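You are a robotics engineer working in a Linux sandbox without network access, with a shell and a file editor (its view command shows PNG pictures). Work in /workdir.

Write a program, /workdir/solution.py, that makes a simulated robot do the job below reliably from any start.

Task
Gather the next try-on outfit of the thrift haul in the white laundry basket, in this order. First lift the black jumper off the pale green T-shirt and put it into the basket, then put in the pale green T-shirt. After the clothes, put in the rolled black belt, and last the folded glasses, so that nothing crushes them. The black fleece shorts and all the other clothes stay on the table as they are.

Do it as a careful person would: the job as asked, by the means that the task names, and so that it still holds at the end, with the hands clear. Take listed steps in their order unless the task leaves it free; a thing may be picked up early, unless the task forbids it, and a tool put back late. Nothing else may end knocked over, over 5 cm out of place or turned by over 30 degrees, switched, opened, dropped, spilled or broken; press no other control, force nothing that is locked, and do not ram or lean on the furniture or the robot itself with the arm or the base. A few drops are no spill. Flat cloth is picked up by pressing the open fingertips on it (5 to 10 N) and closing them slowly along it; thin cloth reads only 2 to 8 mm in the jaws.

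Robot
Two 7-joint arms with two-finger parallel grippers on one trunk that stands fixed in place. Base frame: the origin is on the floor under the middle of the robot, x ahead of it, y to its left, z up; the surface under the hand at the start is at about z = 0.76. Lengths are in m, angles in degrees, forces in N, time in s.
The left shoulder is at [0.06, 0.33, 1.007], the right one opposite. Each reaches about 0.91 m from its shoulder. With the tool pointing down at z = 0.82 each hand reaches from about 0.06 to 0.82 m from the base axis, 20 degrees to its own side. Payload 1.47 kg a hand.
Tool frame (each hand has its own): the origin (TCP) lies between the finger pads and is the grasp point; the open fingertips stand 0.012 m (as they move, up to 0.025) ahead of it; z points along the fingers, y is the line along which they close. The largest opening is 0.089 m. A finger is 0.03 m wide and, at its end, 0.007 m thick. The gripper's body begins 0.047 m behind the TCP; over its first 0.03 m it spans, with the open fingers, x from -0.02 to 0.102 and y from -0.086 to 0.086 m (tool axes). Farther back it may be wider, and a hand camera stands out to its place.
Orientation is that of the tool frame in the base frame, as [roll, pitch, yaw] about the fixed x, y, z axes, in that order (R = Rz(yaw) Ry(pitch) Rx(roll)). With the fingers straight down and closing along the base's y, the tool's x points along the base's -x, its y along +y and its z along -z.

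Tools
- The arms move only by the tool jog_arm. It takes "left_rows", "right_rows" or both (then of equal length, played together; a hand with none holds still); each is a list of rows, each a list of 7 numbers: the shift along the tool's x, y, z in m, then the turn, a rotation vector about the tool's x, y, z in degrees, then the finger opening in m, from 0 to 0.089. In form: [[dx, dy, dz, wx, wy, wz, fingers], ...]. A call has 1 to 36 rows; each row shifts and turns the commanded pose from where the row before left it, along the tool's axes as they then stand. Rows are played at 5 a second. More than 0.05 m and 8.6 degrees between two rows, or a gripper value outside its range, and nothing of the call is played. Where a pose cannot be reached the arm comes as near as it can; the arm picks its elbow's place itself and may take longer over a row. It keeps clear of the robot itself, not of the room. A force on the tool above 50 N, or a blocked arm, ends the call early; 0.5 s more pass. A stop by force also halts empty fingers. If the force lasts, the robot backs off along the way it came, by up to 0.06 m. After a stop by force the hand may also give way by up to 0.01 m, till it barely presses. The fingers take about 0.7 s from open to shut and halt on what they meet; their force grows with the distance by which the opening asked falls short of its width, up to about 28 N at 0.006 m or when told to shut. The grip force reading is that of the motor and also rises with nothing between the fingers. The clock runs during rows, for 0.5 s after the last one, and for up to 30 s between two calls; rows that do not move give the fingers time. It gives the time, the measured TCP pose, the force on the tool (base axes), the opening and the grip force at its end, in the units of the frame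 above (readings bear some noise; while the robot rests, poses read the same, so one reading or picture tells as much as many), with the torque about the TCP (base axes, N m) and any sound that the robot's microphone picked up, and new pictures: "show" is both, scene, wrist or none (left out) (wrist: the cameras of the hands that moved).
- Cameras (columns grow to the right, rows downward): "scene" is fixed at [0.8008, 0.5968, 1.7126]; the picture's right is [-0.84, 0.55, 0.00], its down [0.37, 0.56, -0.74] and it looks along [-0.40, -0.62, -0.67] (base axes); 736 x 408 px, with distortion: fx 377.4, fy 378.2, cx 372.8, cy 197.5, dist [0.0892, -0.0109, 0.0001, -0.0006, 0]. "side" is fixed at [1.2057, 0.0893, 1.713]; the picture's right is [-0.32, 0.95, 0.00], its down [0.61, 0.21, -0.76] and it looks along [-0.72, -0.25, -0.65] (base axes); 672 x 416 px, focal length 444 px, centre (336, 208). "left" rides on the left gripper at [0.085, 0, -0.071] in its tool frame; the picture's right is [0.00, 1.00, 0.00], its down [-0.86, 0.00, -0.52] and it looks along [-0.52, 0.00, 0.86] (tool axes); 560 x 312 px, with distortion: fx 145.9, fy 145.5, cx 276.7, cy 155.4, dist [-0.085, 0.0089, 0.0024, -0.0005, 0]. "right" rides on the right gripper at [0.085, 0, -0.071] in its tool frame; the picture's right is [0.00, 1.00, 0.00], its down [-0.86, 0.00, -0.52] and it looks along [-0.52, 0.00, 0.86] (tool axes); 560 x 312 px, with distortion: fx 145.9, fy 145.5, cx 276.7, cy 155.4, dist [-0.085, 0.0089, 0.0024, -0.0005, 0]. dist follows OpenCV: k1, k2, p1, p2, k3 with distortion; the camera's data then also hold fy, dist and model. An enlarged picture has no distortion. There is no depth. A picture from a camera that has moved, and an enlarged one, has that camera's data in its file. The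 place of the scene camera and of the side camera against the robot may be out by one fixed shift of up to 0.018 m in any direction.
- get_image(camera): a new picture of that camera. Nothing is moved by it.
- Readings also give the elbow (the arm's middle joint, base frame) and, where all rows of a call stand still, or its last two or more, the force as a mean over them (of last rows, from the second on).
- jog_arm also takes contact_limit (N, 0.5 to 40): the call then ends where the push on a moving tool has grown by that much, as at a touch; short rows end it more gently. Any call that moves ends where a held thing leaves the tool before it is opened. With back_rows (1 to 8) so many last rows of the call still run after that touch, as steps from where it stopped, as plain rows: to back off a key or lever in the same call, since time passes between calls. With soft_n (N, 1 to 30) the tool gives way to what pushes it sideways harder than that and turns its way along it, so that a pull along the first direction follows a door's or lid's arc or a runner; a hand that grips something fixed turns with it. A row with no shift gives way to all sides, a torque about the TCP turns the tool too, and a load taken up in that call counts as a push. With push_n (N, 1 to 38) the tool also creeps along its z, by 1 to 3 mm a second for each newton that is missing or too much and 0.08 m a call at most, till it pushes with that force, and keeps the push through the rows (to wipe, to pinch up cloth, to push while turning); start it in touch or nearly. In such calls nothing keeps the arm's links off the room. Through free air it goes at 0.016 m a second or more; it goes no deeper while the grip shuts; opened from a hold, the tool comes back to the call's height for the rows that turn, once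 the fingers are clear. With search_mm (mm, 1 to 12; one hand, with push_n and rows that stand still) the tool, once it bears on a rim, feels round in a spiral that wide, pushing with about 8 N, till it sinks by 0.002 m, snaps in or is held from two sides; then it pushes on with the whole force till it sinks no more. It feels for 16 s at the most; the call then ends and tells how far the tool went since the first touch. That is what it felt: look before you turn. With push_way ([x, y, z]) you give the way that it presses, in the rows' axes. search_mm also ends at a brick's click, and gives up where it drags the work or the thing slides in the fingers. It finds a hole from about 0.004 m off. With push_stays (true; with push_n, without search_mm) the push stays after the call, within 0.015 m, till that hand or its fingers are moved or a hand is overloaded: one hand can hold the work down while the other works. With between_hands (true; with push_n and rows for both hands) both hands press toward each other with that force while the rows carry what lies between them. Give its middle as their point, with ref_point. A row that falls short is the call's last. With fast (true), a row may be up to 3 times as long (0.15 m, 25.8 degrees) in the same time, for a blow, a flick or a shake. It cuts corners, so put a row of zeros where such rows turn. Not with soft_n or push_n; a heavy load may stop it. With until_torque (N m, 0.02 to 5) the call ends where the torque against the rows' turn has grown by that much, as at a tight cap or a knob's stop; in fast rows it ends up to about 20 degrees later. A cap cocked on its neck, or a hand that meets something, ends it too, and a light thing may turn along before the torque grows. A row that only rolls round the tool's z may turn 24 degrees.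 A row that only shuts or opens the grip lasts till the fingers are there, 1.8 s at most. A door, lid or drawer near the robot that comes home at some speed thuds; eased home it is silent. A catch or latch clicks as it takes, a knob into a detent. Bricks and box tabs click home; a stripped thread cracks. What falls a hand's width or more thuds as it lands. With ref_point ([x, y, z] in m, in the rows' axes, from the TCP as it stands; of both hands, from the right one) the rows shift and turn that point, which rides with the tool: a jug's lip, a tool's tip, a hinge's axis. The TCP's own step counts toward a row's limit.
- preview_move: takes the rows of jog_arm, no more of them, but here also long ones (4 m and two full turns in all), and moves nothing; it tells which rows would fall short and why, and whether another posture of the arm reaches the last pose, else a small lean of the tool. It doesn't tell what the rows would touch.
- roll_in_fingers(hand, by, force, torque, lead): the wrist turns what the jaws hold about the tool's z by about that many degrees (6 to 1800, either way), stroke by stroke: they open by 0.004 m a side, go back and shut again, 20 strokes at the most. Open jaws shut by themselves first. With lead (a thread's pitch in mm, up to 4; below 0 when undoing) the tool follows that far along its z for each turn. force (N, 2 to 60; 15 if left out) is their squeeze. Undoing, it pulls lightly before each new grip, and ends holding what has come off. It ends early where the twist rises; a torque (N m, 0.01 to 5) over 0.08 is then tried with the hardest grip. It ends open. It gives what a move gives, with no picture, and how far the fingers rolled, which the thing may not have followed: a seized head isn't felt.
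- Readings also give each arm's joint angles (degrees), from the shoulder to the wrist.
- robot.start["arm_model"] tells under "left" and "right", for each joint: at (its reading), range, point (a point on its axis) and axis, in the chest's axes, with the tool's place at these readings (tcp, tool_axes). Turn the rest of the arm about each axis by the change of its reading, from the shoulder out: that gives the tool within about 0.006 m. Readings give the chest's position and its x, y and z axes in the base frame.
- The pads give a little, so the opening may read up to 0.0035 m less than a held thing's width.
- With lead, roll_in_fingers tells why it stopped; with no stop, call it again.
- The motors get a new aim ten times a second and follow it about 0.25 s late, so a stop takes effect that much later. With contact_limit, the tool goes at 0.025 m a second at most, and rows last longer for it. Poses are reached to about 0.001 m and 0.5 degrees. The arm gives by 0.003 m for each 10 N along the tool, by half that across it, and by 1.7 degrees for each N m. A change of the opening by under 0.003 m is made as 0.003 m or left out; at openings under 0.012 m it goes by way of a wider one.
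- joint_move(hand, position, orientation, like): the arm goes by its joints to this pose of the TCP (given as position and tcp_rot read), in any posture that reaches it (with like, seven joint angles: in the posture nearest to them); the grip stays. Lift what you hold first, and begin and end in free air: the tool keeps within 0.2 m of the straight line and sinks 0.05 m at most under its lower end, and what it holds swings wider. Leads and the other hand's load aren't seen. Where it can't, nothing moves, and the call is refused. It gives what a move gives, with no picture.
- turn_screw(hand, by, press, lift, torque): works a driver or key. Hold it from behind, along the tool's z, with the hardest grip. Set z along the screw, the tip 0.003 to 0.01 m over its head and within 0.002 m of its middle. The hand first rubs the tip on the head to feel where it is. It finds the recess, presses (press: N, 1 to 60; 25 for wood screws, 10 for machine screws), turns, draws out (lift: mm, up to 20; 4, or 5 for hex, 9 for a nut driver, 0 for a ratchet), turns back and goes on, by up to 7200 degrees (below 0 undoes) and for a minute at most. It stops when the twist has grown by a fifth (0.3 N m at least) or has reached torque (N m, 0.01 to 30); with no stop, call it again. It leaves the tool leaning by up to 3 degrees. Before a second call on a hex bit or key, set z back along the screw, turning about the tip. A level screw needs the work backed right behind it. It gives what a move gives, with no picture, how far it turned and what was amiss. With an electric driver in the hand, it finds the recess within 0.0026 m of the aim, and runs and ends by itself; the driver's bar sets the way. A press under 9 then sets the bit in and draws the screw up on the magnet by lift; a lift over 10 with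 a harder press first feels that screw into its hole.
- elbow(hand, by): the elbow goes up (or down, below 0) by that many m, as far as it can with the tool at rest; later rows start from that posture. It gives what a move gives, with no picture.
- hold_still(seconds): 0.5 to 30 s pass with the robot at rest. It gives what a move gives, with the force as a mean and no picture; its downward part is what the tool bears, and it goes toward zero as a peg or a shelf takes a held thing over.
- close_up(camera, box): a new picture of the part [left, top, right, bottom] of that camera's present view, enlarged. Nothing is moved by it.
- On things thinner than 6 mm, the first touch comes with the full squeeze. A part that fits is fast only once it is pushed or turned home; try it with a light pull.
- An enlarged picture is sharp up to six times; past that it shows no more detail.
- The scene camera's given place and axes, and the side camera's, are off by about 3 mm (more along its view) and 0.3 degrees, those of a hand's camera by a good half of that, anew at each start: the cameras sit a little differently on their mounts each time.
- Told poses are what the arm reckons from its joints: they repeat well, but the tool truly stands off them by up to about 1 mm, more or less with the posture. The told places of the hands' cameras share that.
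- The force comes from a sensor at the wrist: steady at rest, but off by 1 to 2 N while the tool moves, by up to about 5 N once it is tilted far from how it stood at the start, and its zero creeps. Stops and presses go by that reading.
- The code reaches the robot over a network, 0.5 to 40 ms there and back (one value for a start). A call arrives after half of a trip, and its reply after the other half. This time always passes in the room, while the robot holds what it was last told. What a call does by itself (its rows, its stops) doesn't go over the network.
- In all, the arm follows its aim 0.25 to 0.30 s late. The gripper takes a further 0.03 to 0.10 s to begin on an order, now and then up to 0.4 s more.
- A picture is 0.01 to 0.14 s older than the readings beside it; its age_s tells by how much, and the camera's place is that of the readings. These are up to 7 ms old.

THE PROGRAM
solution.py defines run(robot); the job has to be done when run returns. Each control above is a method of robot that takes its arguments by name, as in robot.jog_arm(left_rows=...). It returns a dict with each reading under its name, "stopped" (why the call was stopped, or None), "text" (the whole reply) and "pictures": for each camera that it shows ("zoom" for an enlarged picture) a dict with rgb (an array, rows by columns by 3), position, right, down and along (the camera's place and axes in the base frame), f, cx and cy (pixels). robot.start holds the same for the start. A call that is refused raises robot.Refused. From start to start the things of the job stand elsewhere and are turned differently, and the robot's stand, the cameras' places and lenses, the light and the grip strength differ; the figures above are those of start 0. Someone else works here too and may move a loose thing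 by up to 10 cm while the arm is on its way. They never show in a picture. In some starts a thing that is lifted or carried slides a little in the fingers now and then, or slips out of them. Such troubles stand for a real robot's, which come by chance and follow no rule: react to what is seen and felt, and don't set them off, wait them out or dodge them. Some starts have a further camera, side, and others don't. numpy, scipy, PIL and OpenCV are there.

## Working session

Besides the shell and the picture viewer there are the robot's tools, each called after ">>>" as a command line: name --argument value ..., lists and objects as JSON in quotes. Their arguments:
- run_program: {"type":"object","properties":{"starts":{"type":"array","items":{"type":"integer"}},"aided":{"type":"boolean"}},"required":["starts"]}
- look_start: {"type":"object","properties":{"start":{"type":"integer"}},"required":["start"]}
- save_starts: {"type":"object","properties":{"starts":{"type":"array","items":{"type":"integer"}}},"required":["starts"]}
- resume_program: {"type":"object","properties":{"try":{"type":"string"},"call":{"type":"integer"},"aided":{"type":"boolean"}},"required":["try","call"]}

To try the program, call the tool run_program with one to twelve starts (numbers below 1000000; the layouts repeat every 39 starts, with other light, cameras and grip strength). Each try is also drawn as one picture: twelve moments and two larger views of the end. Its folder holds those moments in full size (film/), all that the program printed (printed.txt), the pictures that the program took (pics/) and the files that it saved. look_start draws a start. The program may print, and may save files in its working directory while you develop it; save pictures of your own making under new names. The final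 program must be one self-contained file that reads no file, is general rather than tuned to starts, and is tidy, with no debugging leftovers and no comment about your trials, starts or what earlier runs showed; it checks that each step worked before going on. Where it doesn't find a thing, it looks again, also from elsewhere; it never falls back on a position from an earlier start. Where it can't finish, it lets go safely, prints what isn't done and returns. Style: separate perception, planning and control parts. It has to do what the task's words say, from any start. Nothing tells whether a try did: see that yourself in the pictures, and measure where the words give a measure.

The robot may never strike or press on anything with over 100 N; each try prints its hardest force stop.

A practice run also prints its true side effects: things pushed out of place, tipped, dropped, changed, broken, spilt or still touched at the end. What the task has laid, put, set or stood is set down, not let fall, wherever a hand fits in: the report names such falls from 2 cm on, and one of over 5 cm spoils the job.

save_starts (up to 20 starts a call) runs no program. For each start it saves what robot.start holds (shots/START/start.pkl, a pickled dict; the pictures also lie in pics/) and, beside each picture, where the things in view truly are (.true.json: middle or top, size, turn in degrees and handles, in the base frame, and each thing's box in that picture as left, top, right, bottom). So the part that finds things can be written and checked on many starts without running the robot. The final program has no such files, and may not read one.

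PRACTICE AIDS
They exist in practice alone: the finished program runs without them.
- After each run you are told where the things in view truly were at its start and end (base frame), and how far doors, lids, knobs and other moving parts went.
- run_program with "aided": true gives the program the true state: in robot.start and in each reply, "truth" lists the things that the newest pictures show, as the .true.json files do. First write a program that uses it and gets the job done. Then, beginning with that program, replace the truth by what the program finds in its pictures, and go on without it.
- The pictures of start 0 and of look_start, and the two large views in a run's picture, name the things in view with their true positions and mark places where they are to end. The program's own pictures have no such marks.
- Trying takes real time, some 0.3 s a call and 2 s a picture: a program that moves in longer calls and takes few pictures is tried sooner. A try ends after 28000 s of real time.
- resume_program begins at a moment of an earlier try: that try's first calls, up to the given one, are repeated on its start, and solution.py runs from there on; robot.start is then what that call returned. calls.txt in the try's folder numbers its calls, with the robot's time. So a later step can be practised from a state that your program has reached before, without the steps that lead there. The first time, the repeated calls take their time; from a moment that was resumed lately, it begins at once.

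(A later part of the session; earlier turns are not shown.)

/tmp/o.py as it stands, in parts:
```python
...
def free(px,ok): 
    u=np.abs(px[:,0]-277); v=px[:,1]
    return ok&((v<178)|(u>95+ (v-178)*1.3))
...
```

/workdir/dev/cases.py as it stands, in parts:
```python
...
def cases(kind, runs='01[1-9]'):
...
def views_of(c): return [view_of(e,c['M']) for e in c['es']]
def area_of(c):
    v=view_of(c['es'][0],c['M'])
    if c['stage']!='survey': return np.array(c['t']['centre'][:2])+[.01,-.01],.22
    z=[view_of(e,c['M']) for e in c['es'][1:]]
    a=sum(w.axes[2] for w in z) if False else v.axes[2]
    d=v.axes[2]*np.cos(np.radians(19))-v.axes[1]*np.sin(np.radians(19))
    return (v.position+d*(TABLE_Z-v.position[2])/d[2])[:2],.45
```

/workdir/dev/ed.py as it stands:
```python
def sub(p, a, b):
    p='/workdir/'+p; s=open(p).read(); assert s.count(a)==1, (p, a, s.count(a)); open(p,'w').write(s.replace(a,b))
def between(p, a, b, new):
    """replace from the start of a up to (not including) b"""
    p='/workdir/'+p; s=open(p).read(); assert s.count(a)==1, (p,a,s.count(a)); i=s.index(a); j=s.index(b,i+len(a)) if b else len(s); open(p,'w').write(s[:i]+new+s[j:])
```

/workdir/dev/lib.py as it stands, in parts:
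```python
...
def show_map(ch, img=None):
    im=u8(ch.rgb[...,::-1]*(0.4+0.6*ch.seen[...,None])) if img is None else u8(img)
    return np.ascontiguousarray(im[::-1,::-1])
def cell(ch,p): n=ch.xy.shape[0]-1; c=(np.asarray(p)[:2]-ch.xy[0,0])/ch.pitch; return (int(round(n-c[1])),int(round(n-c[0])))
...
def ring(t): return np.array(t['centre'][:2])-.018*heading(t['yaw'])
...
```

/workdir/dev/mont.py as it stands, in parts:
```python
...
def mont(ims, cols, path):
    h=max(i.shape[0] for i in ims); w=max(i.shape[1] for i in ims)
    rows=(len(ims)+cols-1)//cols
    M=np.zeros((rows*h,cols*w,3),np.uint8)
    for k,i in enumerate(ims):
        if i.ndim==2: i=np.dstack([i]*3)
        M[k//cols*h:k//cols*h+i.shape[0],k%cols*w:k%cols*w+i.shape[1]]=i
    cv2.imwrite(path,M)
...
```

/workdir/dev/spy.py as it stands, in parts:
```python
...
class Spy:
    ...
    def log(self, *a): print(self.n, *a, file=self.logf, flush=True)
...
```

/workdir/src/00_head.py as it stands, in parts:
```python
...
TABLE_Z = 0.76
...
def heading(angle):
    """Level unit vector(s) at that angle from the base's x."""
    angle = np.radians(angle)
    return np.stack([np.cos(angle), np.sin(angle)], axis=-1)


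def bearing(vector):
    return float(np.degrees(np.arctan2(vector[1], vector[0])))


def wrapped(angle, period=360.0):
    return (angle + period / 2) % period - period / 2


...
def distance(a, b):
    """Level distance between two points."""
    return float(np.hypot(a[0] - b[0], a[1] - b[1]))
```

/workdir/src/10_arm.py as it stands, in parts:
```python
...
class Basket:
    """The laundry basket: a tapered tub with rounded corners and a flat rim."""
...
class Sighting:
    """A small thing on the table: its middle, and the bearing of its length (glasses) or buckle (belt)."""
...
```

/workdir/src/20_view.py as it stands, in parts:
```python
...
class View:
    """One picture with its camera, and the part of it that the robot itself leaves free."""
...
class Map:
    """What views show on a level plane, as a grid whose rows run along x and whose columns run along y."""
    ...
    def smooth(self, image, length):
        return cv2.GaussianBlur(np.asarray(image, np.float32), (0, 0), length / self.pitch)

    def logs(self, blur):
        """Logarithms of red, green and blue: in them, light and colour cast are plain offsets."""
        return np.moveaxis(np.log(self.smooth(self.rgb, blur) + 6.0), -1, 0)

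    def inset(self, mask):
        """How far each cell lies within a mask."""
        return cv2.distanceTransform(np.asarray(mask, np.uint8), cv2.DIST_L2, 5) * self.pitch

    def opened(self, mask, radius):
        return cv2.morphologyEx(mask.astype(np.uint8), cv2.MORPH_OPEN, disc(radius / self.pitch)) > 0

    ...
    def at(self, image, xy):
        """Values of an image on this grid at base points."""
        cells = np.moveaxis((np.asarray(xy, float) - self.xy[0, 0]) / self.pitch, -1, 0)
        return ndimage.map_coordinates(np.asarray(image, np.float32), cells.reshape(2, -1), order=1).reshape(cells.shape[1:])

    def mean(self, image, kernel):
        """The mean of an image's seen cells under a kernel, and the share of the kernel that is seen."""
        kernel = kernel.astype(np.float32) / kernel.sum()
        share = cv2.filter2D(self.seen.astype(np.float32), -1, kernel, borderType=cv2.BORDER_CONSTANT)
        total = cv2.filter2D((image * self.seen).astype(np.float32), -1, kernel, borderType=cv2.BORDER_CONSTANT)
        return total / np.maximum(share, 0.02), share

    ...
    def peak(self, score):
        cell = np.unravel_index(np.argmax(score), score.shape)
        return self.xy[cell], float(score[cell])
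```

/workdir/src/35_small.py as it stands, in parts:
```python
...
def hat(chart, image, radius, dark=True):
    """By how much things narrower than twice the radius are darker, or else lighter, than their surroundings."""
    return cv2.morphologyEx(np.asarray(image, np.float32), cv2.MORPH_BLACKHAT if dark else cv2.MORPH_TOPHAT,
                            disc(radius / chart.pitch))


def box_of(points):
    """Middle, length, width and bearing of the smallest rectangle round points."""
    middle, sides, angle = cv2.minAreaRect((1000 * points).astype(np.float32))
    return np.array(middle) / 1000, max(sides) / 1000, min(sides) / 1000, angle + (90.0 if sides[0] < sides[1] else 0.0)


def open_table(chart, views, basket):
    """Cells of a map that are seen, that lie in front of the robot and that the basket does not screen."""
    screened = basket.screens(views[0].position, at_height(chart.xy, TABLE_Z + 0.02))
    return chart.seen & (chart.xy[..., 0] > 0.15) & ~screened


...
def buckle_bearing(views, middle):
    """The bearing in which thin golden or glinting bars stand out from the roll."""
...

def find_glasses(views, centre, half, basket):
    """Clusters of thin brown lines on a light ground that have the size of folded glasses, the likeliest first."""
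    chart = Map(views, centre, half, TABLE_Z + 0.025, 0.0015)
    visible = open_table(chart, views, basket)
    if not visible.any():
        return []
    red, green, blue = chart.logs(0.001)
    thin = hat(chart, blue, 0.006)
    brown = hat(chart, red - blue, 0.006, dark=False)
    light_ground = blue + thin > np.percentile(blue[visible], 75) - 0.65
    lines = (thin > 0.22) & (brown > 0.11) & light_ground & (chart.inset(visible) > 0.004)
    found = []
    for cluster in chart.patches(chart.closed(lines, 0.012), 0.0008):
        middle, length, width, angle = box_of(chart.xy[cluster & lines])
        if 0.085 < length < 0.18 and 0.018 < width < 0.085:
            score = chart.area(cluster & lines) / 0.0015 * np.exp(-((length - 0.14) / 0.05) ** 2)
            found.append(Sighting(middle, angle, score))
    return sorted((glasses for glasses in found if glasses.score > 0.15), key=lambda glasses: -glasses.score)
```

```bash
cd /workdir; cat dev/lib.py dev/cases.py dev/spy.py dev/trace.py dev/ed.py dev/tail.sh dev/mont.py dev/pp.py dev/gaps.py dev/calls.py; ls runs
```

```text
import glob, pickle, json, sys, os
sys.path.insert(0,'/workdir/dev')
from mont import *
for f in sorted(glob.glob('/workdir/src/*.py')): exec(compile(open(f).read(), f, 'exec'))
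STARTS=[i for i in range(40) if i!=31]
def shot(i): return pickle.load(open(f'/workdir/shots/{i}/start.pkl','rb'))
def truth(i):
    th={}
    for f in glob.glob(f'/workdir/shots/{i}/pics/*.true.json'):
        for t in json.load(open(f))['things']: th[t['name']]=t
    return th
def load_pic(path):
    d=json.load(open(path[:-4]+'.json')); d['rgb']=cv2.imread(path)[...,::-1].copy(); return d
def mkview(pic, cam, rd, models):
    v=View(pic, cam in HANDS)
    for h in HANDS:
        m=models[h]; c=m.spheres(np.array(rd[h+'_joint angles']))[0]; k=(m.sphere_link<(5 if h==cam else 9))
        v.hide_spheres(c[k], m.sphere_radius[k]+0.008)
        if h==cam: v.hide_gripper(np.array(rd[h+'_position']), Rotation.from_euler('xyz',rd[h+'_tcp_rot'],degrees=True).as_matrix(), rd[h+'_opening'])
    return v
def start_views(i):
    s=shot(i); models={h:ArmModel(h,s) for h in HANDS}
    return {c:mkview(p,c,s,models) for c,p in s['pictures'].items()}
def u8(a): return np.clip(a,0,255).astype('u1')
def show_map(ch, img=None):
    im=u8(ch.rgb[...,::-1]*(0.4+0.6*ch.seen[...,None])) if img is None else u8(img)
    return np.ascontiguousarray(im[::-1,::-1])
def cell(ch,p): n=ch.xy.shape[0]-1; c=(np.asarray(p)[:2]-ch.xy[0,0])/ch.pitch; return (int(round(n-c[1])),int(round(n-c[0])))
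def tb(T): b=T['laundry basket']; return Basket(np.array(b['centre'][:2]),b['yaw'])
def ring(t): return np.array(t['centre'][:2])-.018*heading(t['yaw'])
def run_views(rd):
    """[(n, camera, path, reading)] for every picture of a run, and the models"""
    i=int(rd.rstrip('/').split('start')[-1])%39; s=shot(i); M={h:ArmModel(h,s) for h in HANDS}
    files=[f for f in sorted(glob.glob(rd+'/pics/*.png')) if not os.path.basename(f).startswith('000')]
    calls=[json.loads(l) for l in open(rd+'/calls.jsonl')]
    last=s
    for c in calls:
        if 'left_position' in c: last=dict(c)
        else: c.update({k:v for k,v in last.items() if k.startswith(('left_','right_'))})
    calls=[c for c in calls if c['tool'] in('get_image','close_up')]
    return [(c['n'],c['args']['camera'],f,c) for c,f in zip(calls,files)], M
def view_of(e,M): return mkview(load_pic(e[2]),e[1],e[3],M)
def first_views(rd,M):
    s=shot(int(rd.rstrip('/').split('start')[-1])%39)
    return {c:mkview(load_pic(f'{rd}/pics/000_{c}.png'),c,s,M) for c in ('left','right','scene','side') if os.path.exists(f'{rd}/pics/000_{c}.png')}
"""cases(kind) -> list of dicts for every logged find_belts / find_glasses call"""
import sys, re; sys.path.insert(0,'/workdir/dev')
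from lib import *
def cases(kind, runs='01[1-9]'):
    name={'belts':'rolled belt','glasses':'folded glasses'}[kind]; out=[]
    for rd in sorted(glob.glob(f'/workdir/runs/{runs}_start*')):
        if not os.path.exists(rd+'/log.txt'): continue
        E,M=run_views(rd); B=tb(truth(int(rd.split('start')[-1])%39)); byn={e[0]:e for e in E}; seen=set()
        for l in open(rd+'/log.txt'):
            m=re.match(r'(\d+) find_(belts|glasses) ',l)
            if not m: continue
            n=int(m.group(1)); es=[byn[n]]
            if es[0][1] not in HANDS:
                while es[0][3]['tool']!='close_up': es=[byn[es[0][0]-1]]
            while es[0][3]['tool']=='close_up': es.insert(0,byn[es[0][0]-1])
            tj=es[0][2][:-4]+'.true.json'
            T={}
            for c in [json.loads(x) for x in open(rd+'/calls.jsonl')][:n]:
                for t in c.get('truth',[]): T[t['name']]=t
            if name not in T: continue
            t=T[name]; hand=es[0][1]; p=es[0][3][hand+'_position']
            if t['centre'][2]>.80 or B.outside(t['centre'],Basket.MOUTH)<0: continue
            key=(hand,tuple(np.round(p,2)),tuple(np.round(t['centre'],2)))
            if key in seen: continue
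            seen.add(key); stage='survey' if p[2]>1.2 else 'look' if p[2]>.9 else 'last'
            out.append(dict(id=rd.split('/')[-1].replace('start','')+':%d'%n,es=es,M=M,B=B,t=t,stage=stage,own=m.group(2)==kind,hand=hand))
    return out
def views_of(c): return [view_of(e,c['M']) for e in c['es']]
def area_of(c):
    v=view_of(c['es'][0],c['M'])
    if c['stage']!='survey': return np.array(c['t']['centre'][:2])+[.01,-.01],.22
    z=[view_of(e,c['M']) for e in c['es'][1:]]
    a=sum(w.axes[2] for w in z) if False else v.axes[2]
    d=v.axes[2]*np.cos(np.radians(19))-v.axes[1]*np.sin(np.radians(19))
    return (v.position+d*(TABLE_Z-v.position[2])/d[2])[:2],.45


import json
class Spy:
    """dev only: logs every call, with the truth where given"""
    def __init__(self, robot):
        self._r = robot; self.start = robot.start; self.Refused = robot.Refused; self.n = 0
        self.truth = {t['name']: t for t in robot.start.get('truth', [])}
        self.f = open('calls.jsonl', 'w'); self.logf = open('log.txt', 'w')
    def log(self, *a): print(self.n, *a, file=self.logf, flush=True)
    def __getattr__(self, name):
        def call(**k):
            self.n += 1
            try: r = getattr(self._r, name)(**k)
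            except self.Refused as e:
                self.log('REFUSED', name, str(e)[:200]); raise
            for t in r.get('truth', []): self.truth[t['name']] = t
            d = {a: b for a, b in r.items() if a not in ('pictures', 'text')}
            d.update(n=self.n, tool=name, args={a: b for a, b in k.items() if 'rows' not in a})
            print(json.dumps(d, default=lambda o: np.asarray(o).tolist()), file=self.f, flush=True)
            if r.get('stopped') and 'changed by as much' not in r['stopped']: self.log('STOPPED', r['stopped'])
            for a in r:
                if 'reach' in a or 'sound' in a or 'short' in a: self.log('NOTE', a, r[a])
            return r
        return call


# ---- dev tracing ----
import functools, time as _time
def _short(x):
    if isinstance(x, (float, np.floating)): return '%.3f' % x
    if isinstance(x, np.ndarray): return str(np.round(x, 3).tolist()) if x.size < 5 else 'arr%d' % len(x)
    if isinstance(x, Stance): return '(%s l%.0f r%.0f)' % (_short(x.point), x.lean, x.roll)
    if isinstance(x, Plan): return 'Plan(%s %s %s->%s c%.1f)' % (x.hand, x.kind, _short(x.take), _short(x.put), x.cost)
    if isinstance(x, Sighting): return 'S(%s %.0f s%.2f%s)' % (_short(x.xy), x.angle, x.score, ' EDGE' * x.on_edge)
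    if isinstance(x, Basket): return 'B(%s %.1f)' % (_short(x.centre), x.yaw)
    if isinstance(x, Pinch): return 'P(%s %.0f)' % (_short(x.point), x.closing)
    if isinstance(x, (list, tuple)): return '[' + ' '.join(_short(y) for y in x[:3]) + (' ..%d' % len(x) if len(x) > 3 else '') + ']'
    return str(x)
SPY = []
def _traced(owner, name, after=None):
    f = owner[name] if isinstance(owner, dict) else getattr(owner, name)
    @functools.wraps(f)
    def g(*a, **k):
        try: r = f(*a, **k)
        except Trouble as e:
            SPY[0].log('!!', name, type(e).__name__, e); raise
        SPY[0].log(name, _short(r) if r is not None else '', after(*a) if after else ''); return r
    if isinstance(owner, dict): owner[name] = g
    else: setattr(owner, name, g)
def _arm(a, *r): return '%s %s w%.4f F%.1f t%.0f' % (a.hand[0], _short(a.point), a.width, a.rig.read(a.hand, 'wrist_force')[2], a.rig.reading['clock'])
def _tr(n):
    t = SPY[0].truth.get(n)
    return '' if t is None else 'T(%s %s tilt %s)' % (t['centre'], t.get('yaw'), t.get('tilt'))
for _n in ('cloth_in_basket', 'covers', 'free_places'): _traced(globals(), _n)
_traced(globals(), 'find_belts', lambda *a: _tr('rolled belt')); _traced(globals(), 'find_glasses', lambda *a: _tr('folded glasses'))
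for _n in ('jumper', 't_shirt', 't_shirt_gone'): _traced(Pile, _n)
for _n in ('garment', 'small_thing'): _traced(Planner, _n)
for _n in ('feel', 'grip', 'pinch_cloth', 'set_jaws', 'draw'): _traced(Arm, _n, _arm)
for _n in ('pinch_up', 'lay_in_basket', 'home_in', 'pick_up', 'drag', 'let_go'): _traced(Job, _n, lambda j, a, *r: _arm(a))
_traced(BasketWatch, 'place'); _traced(Job, 'locate_basket', lambda j: _short(j.basket) + _tr('laundry basket'))
_traced(Job, 'set_down', lambda j, a, p, it: _tr(it.name))
for _n in ('gather_garment', 'gather_item'): _traced(Job, _n, lambda j, it: it.name)
_run = run
def run(robot):
    SPY.append(Spy(robot)); _run(SPY[0])
def sub(p, a, b):
    p='/workdir/'+p; s=open(p).read(); assert s.count(a)==1, (p, a, s.count(a)); open(p,'w').write(s.replace(a,b))
def between(p, a, b, new):
    """replace from the start of a up to (not including) b"""
    p='/workdir/'+p; s=open(p).read(); assert s.count(a)==1, (p,a,s.count(a)); i=s.index(a); j=s.index(b,i+len(a)) if b else len(s); open(p,'w').write(s[:i]+new+s[j:])
#!/bin/bash
# tail.sh RUNDIR [pattern] : log from the T-shirt's end (or pattern) on, without the routine lines
sed -n "/${2:-gather_garment True pale}/,\$p" $1/log.txt | grep -v -E "^[0-9]+ (set_jaws|place \S|let_go|free_places|covers True)" | sed -e 's/ tilt 0)/)/; s/\], /],/g; s/, /,/g; s/0\.\([0-9]\)/.\1/g' | cut -c1-${3:-135}
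import sys, cv2, numpy as np, os
def mont(ims, cols, path):
    h=max(i.shape[0] for i in ims); w=max(i.shape[1] for i in ims)
    rows=(len(ims)+cols-1)//cols
    M=np.zeros((rows*h,cols*w,3),np.uint8)
    for k,i in enumerate(ims):
        if i.ndim==2: i=np.dstack([i]*3)
        M[k//cols*h:k//cols*h+i.shape[0],k%cols*w:k%cols*w+i.shape[1]]=i
    cv2.imwrite(path,M)
def lab(im,t):
    im=im.copy(); cv2.putText(im,str(t),(4,16),0,0.55,(0,0,0),3); cv2.putText(im,str(t),(4,16),0,0.55,(0,255,255),1); return im
"""pp.py cols width RUN:n ... -> out/a.png : the pictures of calls n (my numbering)"""
import sys; sys.path.insert(0,'/workdir/dev')
from lib import *
ims=[]; w=int(sys.argv[2])
for a in sys.argv[3:]:
    r,ns=a.split(':'); E,M=run_views('/workdir/runs/'+r.replace('_','_start'))
    for n in ns.split(','):
        for e in E:
            if e[0]==int(n):
                im=cv2.imread(e[2]); ims.append(lab(cv2.resize(im,(w,int(w*im.shape[0]/im.shape[1])),interpolation=cv2.INTER_AREA),f'{r}:{n} {e[1]}'))
mont(ims,int(sys.argv[1]),'/workdir/out/a.png')
"""gaps.py RUNDIR... : least model gap arm<->true basket per move (end poses + straight joint line), basket motion"""
import sys; sys.path.insert(0,'/workdir/dev')
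from lib import *
for rd in sys.argv[1:]:
    i=int(rd.rstrip('/').split('start')[-1])%39; s=shot(i); M={h:ArmModel(h,s) for h in HANDS}; B=tb(truth(i)); P=Planner(M,B)
    last=None; out=[]
    for l in open(rd+'/calls.jsonl'):
        d=json.loads(l)
        for t in d.get('truth',[]):
            if 'basket' in t['name'] and (distance(t['centre'],P.basket.centre)>.003):
                out.append('n%d BASKET->%s %s'%(d['n'],t['centre'][:2],t['yaw'])); P.basket=Basket(np.array(t['centre'][:2]),t['yaw'])
        if 'left_position' not in d: continue
        for h in HANDS:
            j=np.array(d[h+'_joint angles'])
            if last is None or np.abs(j-last[h+'_joint angles']).max()>2:
                way=np.linspace(last[h+'_joint angles'],j,20) if last and d['tool']=='joint_move' else j[None]
                g=P.joint_clearance(h,way)
                if g.min()<.012: out.append('n%d %s %s gap %.3f end %.3f %s %s'%(d['n'],d['tool'],h,g.min(),g[-1],d[h+'_position'],j.round().tolist()))
        last=d
    print(rd,*out,sep='\n  ')
"""calls.py RUNDIR hand n0 n1 [thing]"""
import sys, json
d,h,a,b=sys.argv[1],sys.argv[2],int(sys.argv[3]),int(sys.argv[4]); th=sys.argv[5] if len(sys.argv)>5 else None
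for l in open(d+'/calls.jsonl'):
    r=json.loads(l)
    if a<=r['n']<=b and h+'_position' in r and r['tool'] not in('get_image','close_up'):
        t=[(t['centre'],t.get('yaw'),t.get('tilt')) for t in r.get('truth',[]) if th and th in t['name']]
        print(r['n'],r['tool'][:5],'%.1f'%r['clock'],r[h+'_position'],r[h+'_tcp_rot'],'F',r[h+'_wrist_force'],'T',r[h+'_ft_torque'],r[h+'_opening'],r[h+'_grasp_force'],*t)
003_start0
004_start0
005_start0
005_start27
005_start3
005_start5
005_start8
005_start9
006_start1
006_start26
006_start7
006_start8
007_start0
007_start17
007_start22
007_start38
008_start0
008_start17
008_start22
009_start0
009_start13
009_start16
009_start22
009_start27
009_start32
010_start2
010_start26
011_start0
011_start13
011_start16
011_start2
011_start32
011_start35
012_start10
012_start21
012_start24
012_start25
012_start26
012_start27
012_start28
012_start32
012_start35
012_start37
012_start38
012_start4
```

```bash
cd /workdir; cat > dev/cache.py <<'EOF'
"""cache.py : pickles views of all glasses / belts cases"""
import sys; sys.path.insert(0,'/workdir/dev')
from cases import *
def pack(v): return dict(rgb=v.rgb.astype('u1'),free=np.packbits(v.free),position=v.position,right=v.axes[0],down=v.axes[1],along=v.axes[2],f=v.focal[0],fy=v.focal[1],cx=v.centre[0],cy=v.centre[1],dist=v.dist)
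def unpack(d):
    v=View(d); v.free=np.unpackbits(d['free'])[:v.free.size].reshape(v.free.shape); return v
def load(kind):
    C=pickle.load(open(f'/tmp/{kind}.pkl','rb'))
    for c in C: c['B']=Basket(*c['B'])
    return C
def vs(c): return [unpack(d) for d in c['views']]
if __name__=='__main__':
    for kind in ('glasses','belts'):
        out=[]
        for c in cases(kind):
            ce,h=area_of(c)
            out.append(dict(id=c['id'],stage=c['stage'],own=c['own'],hand=c['hand'],t=c['t'],B=(c['B'].centre,c['B'].yaw),centre=ce,half=h,views=[pack(v) for v in views_of(c)]))
        pickle.dump(out,open(f'/tmp/{kind}.pkl','wb')); print(kind,len(out))
EOF
time python3 dev/cache.py; ls -la /tmp/*.pkl
```

```text
glasses 183
belts 112
-rw-r--r-- 1 agent agent 121895437 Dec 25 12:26 /tmp/belts.pkl
-rw-r--r-- 1 agent agent 195143045 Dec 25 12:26 /tmp/glasses.pkl
real	0m13.823s
user	0m12.978s
sys	0m0.672s
```

```bash
cd /workdir; cat > /tmp/g1.py <<'EOF'
import sys; sys.path.insert(0,'/workdir/dev')
from cache import *
C=load('glasses')
import collections
print(collections.Counter((c['stage'],c['own']) for c in C))
ims=[]
sel=[c for c in C if c['own']]
print(len(sel))
sel=[c for c in sel if c['id'].split(':')[0] in ('012_32','012_4','012_24','012_10','011_2','012_38')]
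seen=set()
for c in sel:
    k=(c['id'].split(':')[0],c['stage'],round(c['t']['centre'][0],2))
    if k in seen: continue
    seen.add(k)
    V=vs(c); ch=Map(V,c['t']['centre'],0.13,TABLE_Z+.025,0.0015)
    r,g,b=ch.logs(0.001)
    a=show_map(ch); h=hat(ch,r-g,0.006,dark=False)
    ims+= [lab(a,c['id']+c['stage'][:2]), show_map(ch,h*800)]
print(len(ims))
mont(ims[:60],10,'/workdir/out/a.png')
EOF
python3 /tmp/g1.py
```

```text
Counter({('last', False): 38, ('survey', False): 34, ('look', False): 31, ('last', True): 30, ('look', True): 25, ('survey', True): 25})
80
48
```

View /workdir/out/a.png

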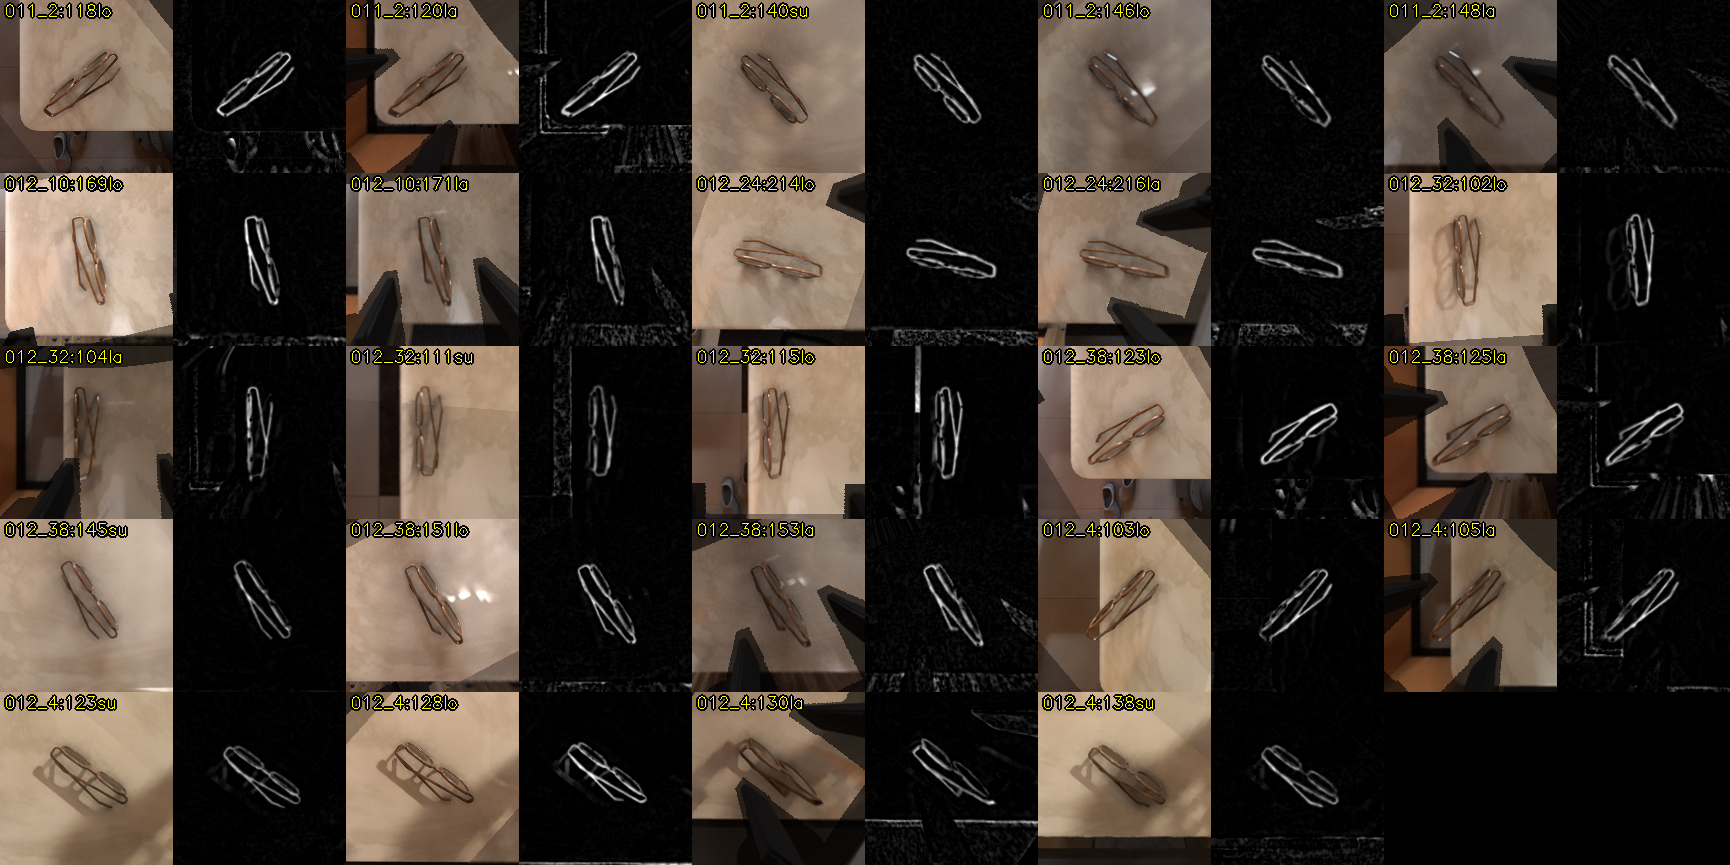

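```bash
cd /workdir; cat > /tmp/g2.py <<'EOF'
import sys, time; sys.path.insert(0,'/workdir/dev')
from cache import *
def lines_of(chart, visible, floor=20):
    red, green, blue = np.moveaxis(np.log(chart.smooth(chart.rgb, 0.001) + floor), -1, 0)
    brown = hat(chart, red - green, 0.006, dark=False)
    thin = hat(chart, blue, 0.006)
    return np.clip(np.minimum((brown - 0.02) / 0.04, (thin - 0.05) / 0.1), 0, 1) * (chart.inset(visible) > 0.004)
def find_glasses2(views, centre, half, basket, dbg=None):
    chart = Map(views, centre, half, TABLE_Z + 0.025, 0.0015)
    lines = lines_of(chart, open_table(chart, views, basket))
    coarse = chart.smooth(lines, 0.003)[::3, ::3]
    offsets = chart.offsets(0.125)[::3, ::3]
    offsets = offsets - offsets.mean(axis=(0,1))
    angles = np.arange(0.0, 180.0, 7.5)
    scores = []
    for angle in angles:
        along, across = offsets @ heading(angle), offsets @ heading(angle + 90.0)
        box = (np.abs(along) < 0.07) & (np.abs(across) < 0.025)
        around = ((np.abs(along) > 0.082) & (np.abs(along) < 0.12) & (np.abs(across) < 0.035))
        sides = (np.abs(along) < 0.07) & (np.abs(across) > 0.036) & (np.abs(across) < 0.06)
        f=lambda k: cv2.filter2D(coarse, -1, (k / k.sum()).astype(np.float32), borderType=cv2.BORDER_CONSTANT)
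        a,b=f(box&(along>0)),f(box&(along<0))
        scores.append(np.sqrt(np.maximum(a*b,0)) - 1.5*f(around) - 0.7*f(sides))
    scores=np.array(scores); xy=chart.xy[::3,::3]
    found=[]
    for _ in range(3):
        k,i,j=np.unravel_index(np.argmax(scores),scores.shape)
        near=xy[i,j]; off=chart.xy-near
        inb=(np.abs(off@heading(angles[k]))<0.085)&(np.abs(off@heading(angles[k]+90))<0.034)&(lines>0.5)
        if inb.sum()>5:
            m,l,w,a=box_of(chart.xy[inb])
        else: m,l,w,a=near,0,0,angles[k]
        s=Sighting(m,a,float(scores[k,i,j])); s.l=l; s.w=w; s.near=near; s.a0=angles[k]
        found.append(s)
        scores[:,np.linalg.norm(xy-near,axis=-1)<0.09]=-1
    if dbg is not None: dbg.update(chart=chart,lines=lines)
    return found
if __name__=='__main__':
    C=load('glasses'); t0=time.time(); R=[]; ims=[]
    for c in C:
        d={}; F=find_glasses2(vs(c),c['centre'],c['half'],c['B'],d); t=c['t']; tc=np.array(t['centre'][:2])
        vis=d['chart'].at(d['chart'].seen,tc+np.outer([-.05,0,.05],heading(t['yaw']))).min()>.5
        good=[f for f in F if distance(f.xy,tc)<.04]; bad=[f for f in F if distance(f.xy,tc)>=.04]
        g=good[0] if good else None
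        R.append((c['id'],c['stage'],c['own'],vis,g.score if g else -1,max([b.score for b in bad]), (g.xy-tc)@heading(t['yaw']) if g else 9,(g.xy-tc)@heading(t['yaw']+90) if g else 9, wrapped(g.angle-t['yaw'],90) if g else 99, g.l if g else 0, g.w if g else 0))
    print(time.time()-t0)
    pickle.dump(R,open('/tmp/R.pkl','wb'))
    for st in ('survey','look','last'):
        r=[x for x in R if x[1]==st and (x[2] or st=='survey')]
        print(st,'true',np.round(sorted(x[4] for x in r),2).tolist())
        print('  false',np.round(sorted([x[5] for x in R if x[1]==st],reverse=True)[:12],2).tolist())
        a=np.array([x[6:] for x in r if x[4]>.05]); print('  err pct',np.round(np.percentile(a,[0,10,50,90,100],axis=0).T,3).tolist())
EOF
python3 /tmp/g2.py
```

```text
27.03714418411255
survey true [-1.0, -1.0, -1.0, 0.2, 0.21, 0.21, 0.21, 0.22, 0.22, 0.22, 0.22, 0.23, 0.23, 0.23, 0.23, 0.24, 0.24, 0.24, 0.24, 0.24, 0.24, 0.24, 0.25, 0.25, 0.25, 0.25, 0.25, 0.25, 0.26, 0.26, 0.26, 0.26, 0.26, 0.26, 0.27, 0.27, 0.27, 0.28, 0.28, 0.28, 0.28, 0.28, 0.28, 0.28, 0.28, 0.29, 0.29, 0.32, 0.33, 0.34, 0.34, 0.34, 0.34, 0.35, 0.35, 0.35, 0.36, 0.37, 0.37]
  false [0.23, 0.17, 0.11, 0.1, 0.09, 0.09, 0.08, 0.08, 0.07, 0.07, 0.07, 0.07]
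  err pct [[-0.006, -0.004, 0.0, 0.005, 0.012], [-0.017, -0.008, -0.003, 0.001, 0.006], [-14.548, -6.336, -2.141, 1.004, 6.62], [0.116, 0.134, 0.136, 0.144, 0.155], [0.038, 0.039, 0.044, 0.053, 0.061]]
look true [0.24, 0.25, 0.26, 0.26, 0.26, 0.26, 0.27, 0.27, 0.27, 0.27, 0.28, 0.28, 0.28, 0.28, 0.28, 0.28, 0.28, 0.28, 0.28, 0.29, 0.29, 0.29, 0.29, 0.3, 0.32]
  false [0.12, 0.11, 0.09, 0.08, 0.08, 0.07, 0.07, 0.07, 0.07, 0.06, 0.06, 0.06]
  err pct [[-0.01, -0.006, 0.001, 0.004, 0.011], [-0.013, -0.006, -0.001, 0.003, 0.009], [-11.125, -6.68, -1.726, 1.718, 8.045], [0.136, 0.137, 0.139, 0.153, 0.155], [0.039, 0.041, 0.042, 0.056, 0.069]]
last true [0.22, 0.22, 0.23, 0.23, 0.23, 0.23, 0.23, 0.23, 0.24, 0.24, 0.24, 0.24, 0.24, 0.25, 0.25, 0.25, 0.25, 0.25, 0.26, 0.26, 0.26, 0.27, 0.27, 0.27, 0.27, 0.28, 0.28, 0.28, 0.29, 0.29]
  false [0.1, 0.09, 0.09, 0.06, 0.06, 0.05, 0.05, 0.05, 0.05, 0.05, 0.04, 0.04]
  err pct [[-0.012, -0.009, -0.004, 0.005, 0.013], [-0.01, -0.005, -0.002, 0.005, 0.01], [-13.834, -9.758, -2.822, 6.125, 10.437], [0.133, 0.139, 0.145, 0.157, 0.159], [0.035, 0.039, 0.046, 0.059, 0.061]]
```

```bash
cd /workdir; cat > /tmp/g3.py <<'EOF'
import sys; sys.path.insert(0,'/tmp')
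from g2 import *
C=load('glasses'); R=pickle.load(open('/tmp/R.pkl','rb')); ims=[]
for c,r in zip(C,R):
    use=(r[1]=='survey' or r[2])
    if r[5]>.1 or (use and r[4]<.05) or (use and (abs(r[8])>8 or abs(r[7])>.011)):
        d={}; F=find_glasses2(vs(c),c['centre'],c['half'],c['B'],d); ch=d['chart']
        tc=np.array(c['t']['centre'][:2])
        bad=[f for f in F if distance(f.xy,tc)>=.04]
        at=bad[0].xy if r[5]>.1 else tc
        a=show_map(ch); b=np.dstack([show_map(ch,d['lines']*255)]*3)
        for f in F:
            if f.score>.1:
                p=[cell(ch,f.xy+u*f.l/2*heading(f.angle)+v*f.w/2*heading(f.angle+90)) for u,v in((1,1),(1,-1),(-1,-1),(-1,1))]
                cv2.polylines(b,[np.array(p)],True,(0,0,255))
        cv2.line(b,cell(ch,tc-.08*heading(c['t']['yaw'])),cell(ch,tc+.08*heading(c['t']['yaw'])),(0,255,0))
        x,y=cell(ch,at); cut=lambda im: cv2.getRectSubPix(im,(170,170),(x,y))
        ims+=[lab(cut(a),c['id']+c['stage'][:2]),lab(cut(b),'%.2f %.2f %.0f'%(r[4],r[5],r[8]))]
mont(ims[:50],10,'/workdir/out/a.png')
EOF
python3 /tmp/g3.py
```

```text
(no output)
```

View /workdir/out/a.png

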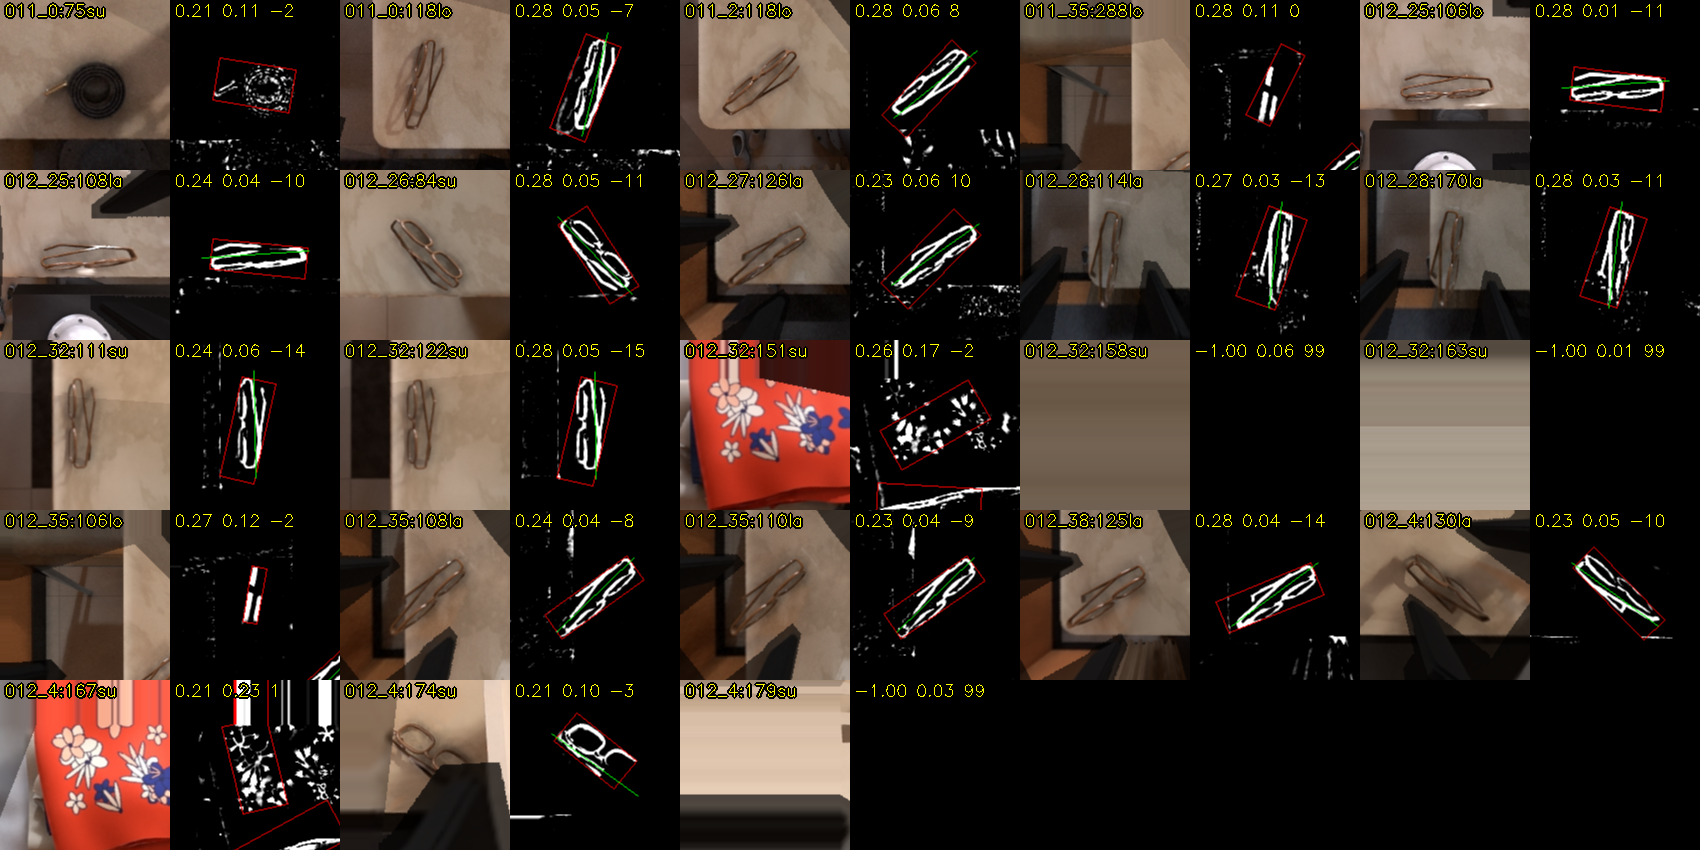

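```bash
cd /workdir; python3 - <<'EOF'
import sys; sys.path.insert(0,'dev')
from ed import *
sub('src/20_view.py','''    def logs(self, blur):
        """Logarithms of red, green and blue: in them, light and colour cast are plain offsets."""
        return np.moveaxis(np.log(self.smooth(self.rgb, blur) + 6.0), -1, 0)''','''    def logs(self, blur, grain=6.0):
        """Logarithms of red, green and blue: in them, light and colour cast are plain offsets."""
        return np.moveaxis(np.log(self.smooth(self.rgb, blur) + grain), -1, 0)''')
between('src/35_small.py','def find_glasses(',None,'''def find_glasses(views, centre, half, basket):
    """Thin brown lines that fill a box of the glasses' size and leave the ground round it bare, the likeliest first."""
    chart = Map(views, centre, half, TABLE_Z + 0.025, 0.0015)
    lines = brown_lines(chart, open_table(chart, views, basket))
    coarse = Map(views[:1], centre, half - 0.005, TABLE_Z, 0.004)
    density = chart.at(chart.smooth(lines, 0.003), coarse.xy)
    offsets, angles, scores = coarse.offsets(0.125), np.arange(0.0, 180.0, 7.5), []
    for angle in angles:
        along, across = offsets @ heading(angle), np.abs(offsets @ heading(angle + 90.0))
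        beside = np.abs(along) < 0.07
        front, back = (mean_under(density, beside & (across < 0.025) & (side * along > 0)) for side in (1, -1))
        beyond = mean_under(density, (np.abs(np.abs(along) - 0.1) < 0.02) & (across < 0.035))
        flanks = mean_under(density, beside & (np.abs(across - 0.048) < 0.012))
        scores.append(np.sqrt(np.maximum(front * back, 0)) - 1.5 * beyond - 0.7 * flanks)
    score, found = np.max(scores, axis=0), []
    while score.max() > 0.13 and len(found) < 3:
        near, value = coarse.peak(score)
        angle = angles[np.argmax(scores, axis=0).flat[np.argmax(score)]]
        found.append(Sighting(*centred_on(chart.xy[lines > 0.5], near, angle), value))
        score[np.linalg.norm(coarse.xy - near, axis=-1) < 0.09] = 0.0
    return found


def brown_lines(chart, visible):
    """From 0 to 1, how clearly each cell is part of a thin line that is darker and browner than a dull ground."""
    red, green, blue = chart.logs(0.001, grain=20.0)
    brown, thin = hat(chart, red - green, 0.006, dark=False), hat(chart, blue, 0.006)
    lines = np.clip(np.minimum((brown - 0.02) / 0.04, (thin - 0.05) / 0.1), 0, 1) * (chart.inset(visible) > 0.004)
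    gaudy = chart.opened(red - green > 0.65, 0.006)
    labels, _ = ndimage.label(lines > 0.2, np.ones((3, 3)))
    speck = np.bincount(labels.ravel())[labels] * chart.pitch ** 2 < 0.00004
    return lines * (~speck & (chart.inset(~gaudy) > 0.015))


def centred_on(points, middle, angle):
    """Middle and bearing of the points that lie in a box of the glasses' size, given roughly."""
    for _ in range(2):
        axes = heading([angle, angle + 90.0])
        within = points[np.all(np.abs((points - middle) @ axes.T) < [0.085, 0.034], axis=1)]
        if len(within) < 10:
            break
        angle += wrapped(bearing(np.linalg.eigh(np.cov(within.T))[1][:, 1]) - angle, 180.0)
        axes = heading([angle, angle + 90.0])
        middle = np.percentile(within @ axes.T, [3, 97], axis=0).mean(axis=0) @ axes
    return middle, angle
''')
sub('src/35_small.py','''def box_of(points):''','''def mean_under(image, kernel):
    return cv2.filter2D(image.astype(np.float32), -1, (kernel / kernel.sum()).astype(np.float32),
                        borderType=cv2.BORDER_CONSTANT)


def box_of(points):''')
EOF
cat > dev/eval_glasses.py <<'EOF'
import sys, time; sys.path.insert(0,'/workdir/dev')
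from cache import *
C=load('glasses'); t0=time.time(); R=[]
for c in C:
    F=find_glasses(vs(c),c['centre'],c['half'],c['B']); t=c['t']; tc=np.array(t['centre'][:2])
    good=[f for f in F if distance(f.xy,tc)<.04]; bad=[f for f in F if distance(f.xy,tc)>=.04]
    g=good[0] if good else None
    R.append((c['id'],c['stage'],c['own'],0,g.score if g else -1,max([b.score for b in bad],default=0), (g.xy-tc)@heading(t['yaw']) if g else 9,(g.xy-tc)@heading(t['yaw']+90) if g else 9, wrapped(g.angle-t['yaw'],180) if g else 99))
print(time.time()-t0)
for st in ('survey','look','last'):
    r=[x for x in R if x[1]==st and (x[2] or st=='survey')]
    print(st,len(r),'true',[(x[0],round(x[4],2)) for x in sorted(r,key=lambda x:x[4])[:6]])
    print('  false',[(x[0],round(x[5],2)) for x in R if x[1]==st and x[5]>0])
    a=np.array([x[6:] for x in r if x[4]>.05]); print('  err pct',np.round(np.percentile(a,[0,10,50,90,100],axis=0).T,3).tolist())
EOF
python3 dev/eval_glasses.py
```

```text
28.91952085494995
survey 59 true [('012_32:158', -1), ('012_32:163', -1), ('012_4:179', -1), ('012_4:66', 0.2), ('012_4:167', 0.21), ('012_4:174', 0.21)]
  false []
  err pct [[-0.007, -0.003, 0.001, 0.005, 0.014], [-0.017, -0.008, -0.002, 0.002, 0.004], [-8.005, -2.527, -0.898, 1.252, 9.508]]
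look 25 true [('011_2:146', 0.23), ('012_35:133', 0.25), ('011_35:316', 0.25), ('011_0:145', 0.26), ('012_28:128', 0.26), ('012_38:151', 0.27)]
  false []
  err pct [[-0.008, -0.005, 0.002, 0.004, 0.007], [-0.006, -0.004, -0.002, -0.0, 0.003], [-3.746, -3.42, -0.828, 0.917, 4.909]]
last 30 true [('012_32:104', 0.22), ('012_4:130', 0.23), ('012_35:135', 0.23), ('012_26:128', 0.23), ('011_16:172', 0.23), ('011_35:318', 0.24)]
  false []
  err pct [[-0.007, -0.004, 0.0, 0.004, 0.007], [-0.008, -0.003, -0.001, 0.001, 0.001], [-4.687, -2.676, -0.472, 1.498, 5.414]]
```

```bash
cd /workdir; cat > /tmp/b1.py <<'EOF'
import sys; sys.path.insert(0,'/workdir/dev')
from cache import *
C=[c for c in load('belts') if c['own'] and c['stage']!='last']
print(len(C)); ims=[]; seen=set()
for c in C:
    k=(c['id'].split(':')[0],c['stage'],round(c['t']['centre'][0],2))
    if k in seen or (c['stage']=='survey' and len(seen)%3): continue
    seen.add(k)
    V=vs(c); m=ring(c['t']); ch=Map(V,m,0.10,TABLE_Z+.02,0.0012)
    r,g,b=ch.logs(0.0007,20); a=show_map(ch); a=u8(255*(a/255.)**.7)
    e=wrapped(buckle_bearing(V,m)-c['t']['yaw'])
    f=hat(ch,(r+g)/2-b,0.004,dark=False)
    ims+=[lab(a,c['id']+c['stage'][:2]),lab(np.dstack([show_map(ch,f*900)]*3),'%.0f'%e)]
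print(len(ims)); mont(ims[:60],10,'/workdir/out/a.png')
EOF
python3 /tmp/b1.py
```

```text
73
82
```

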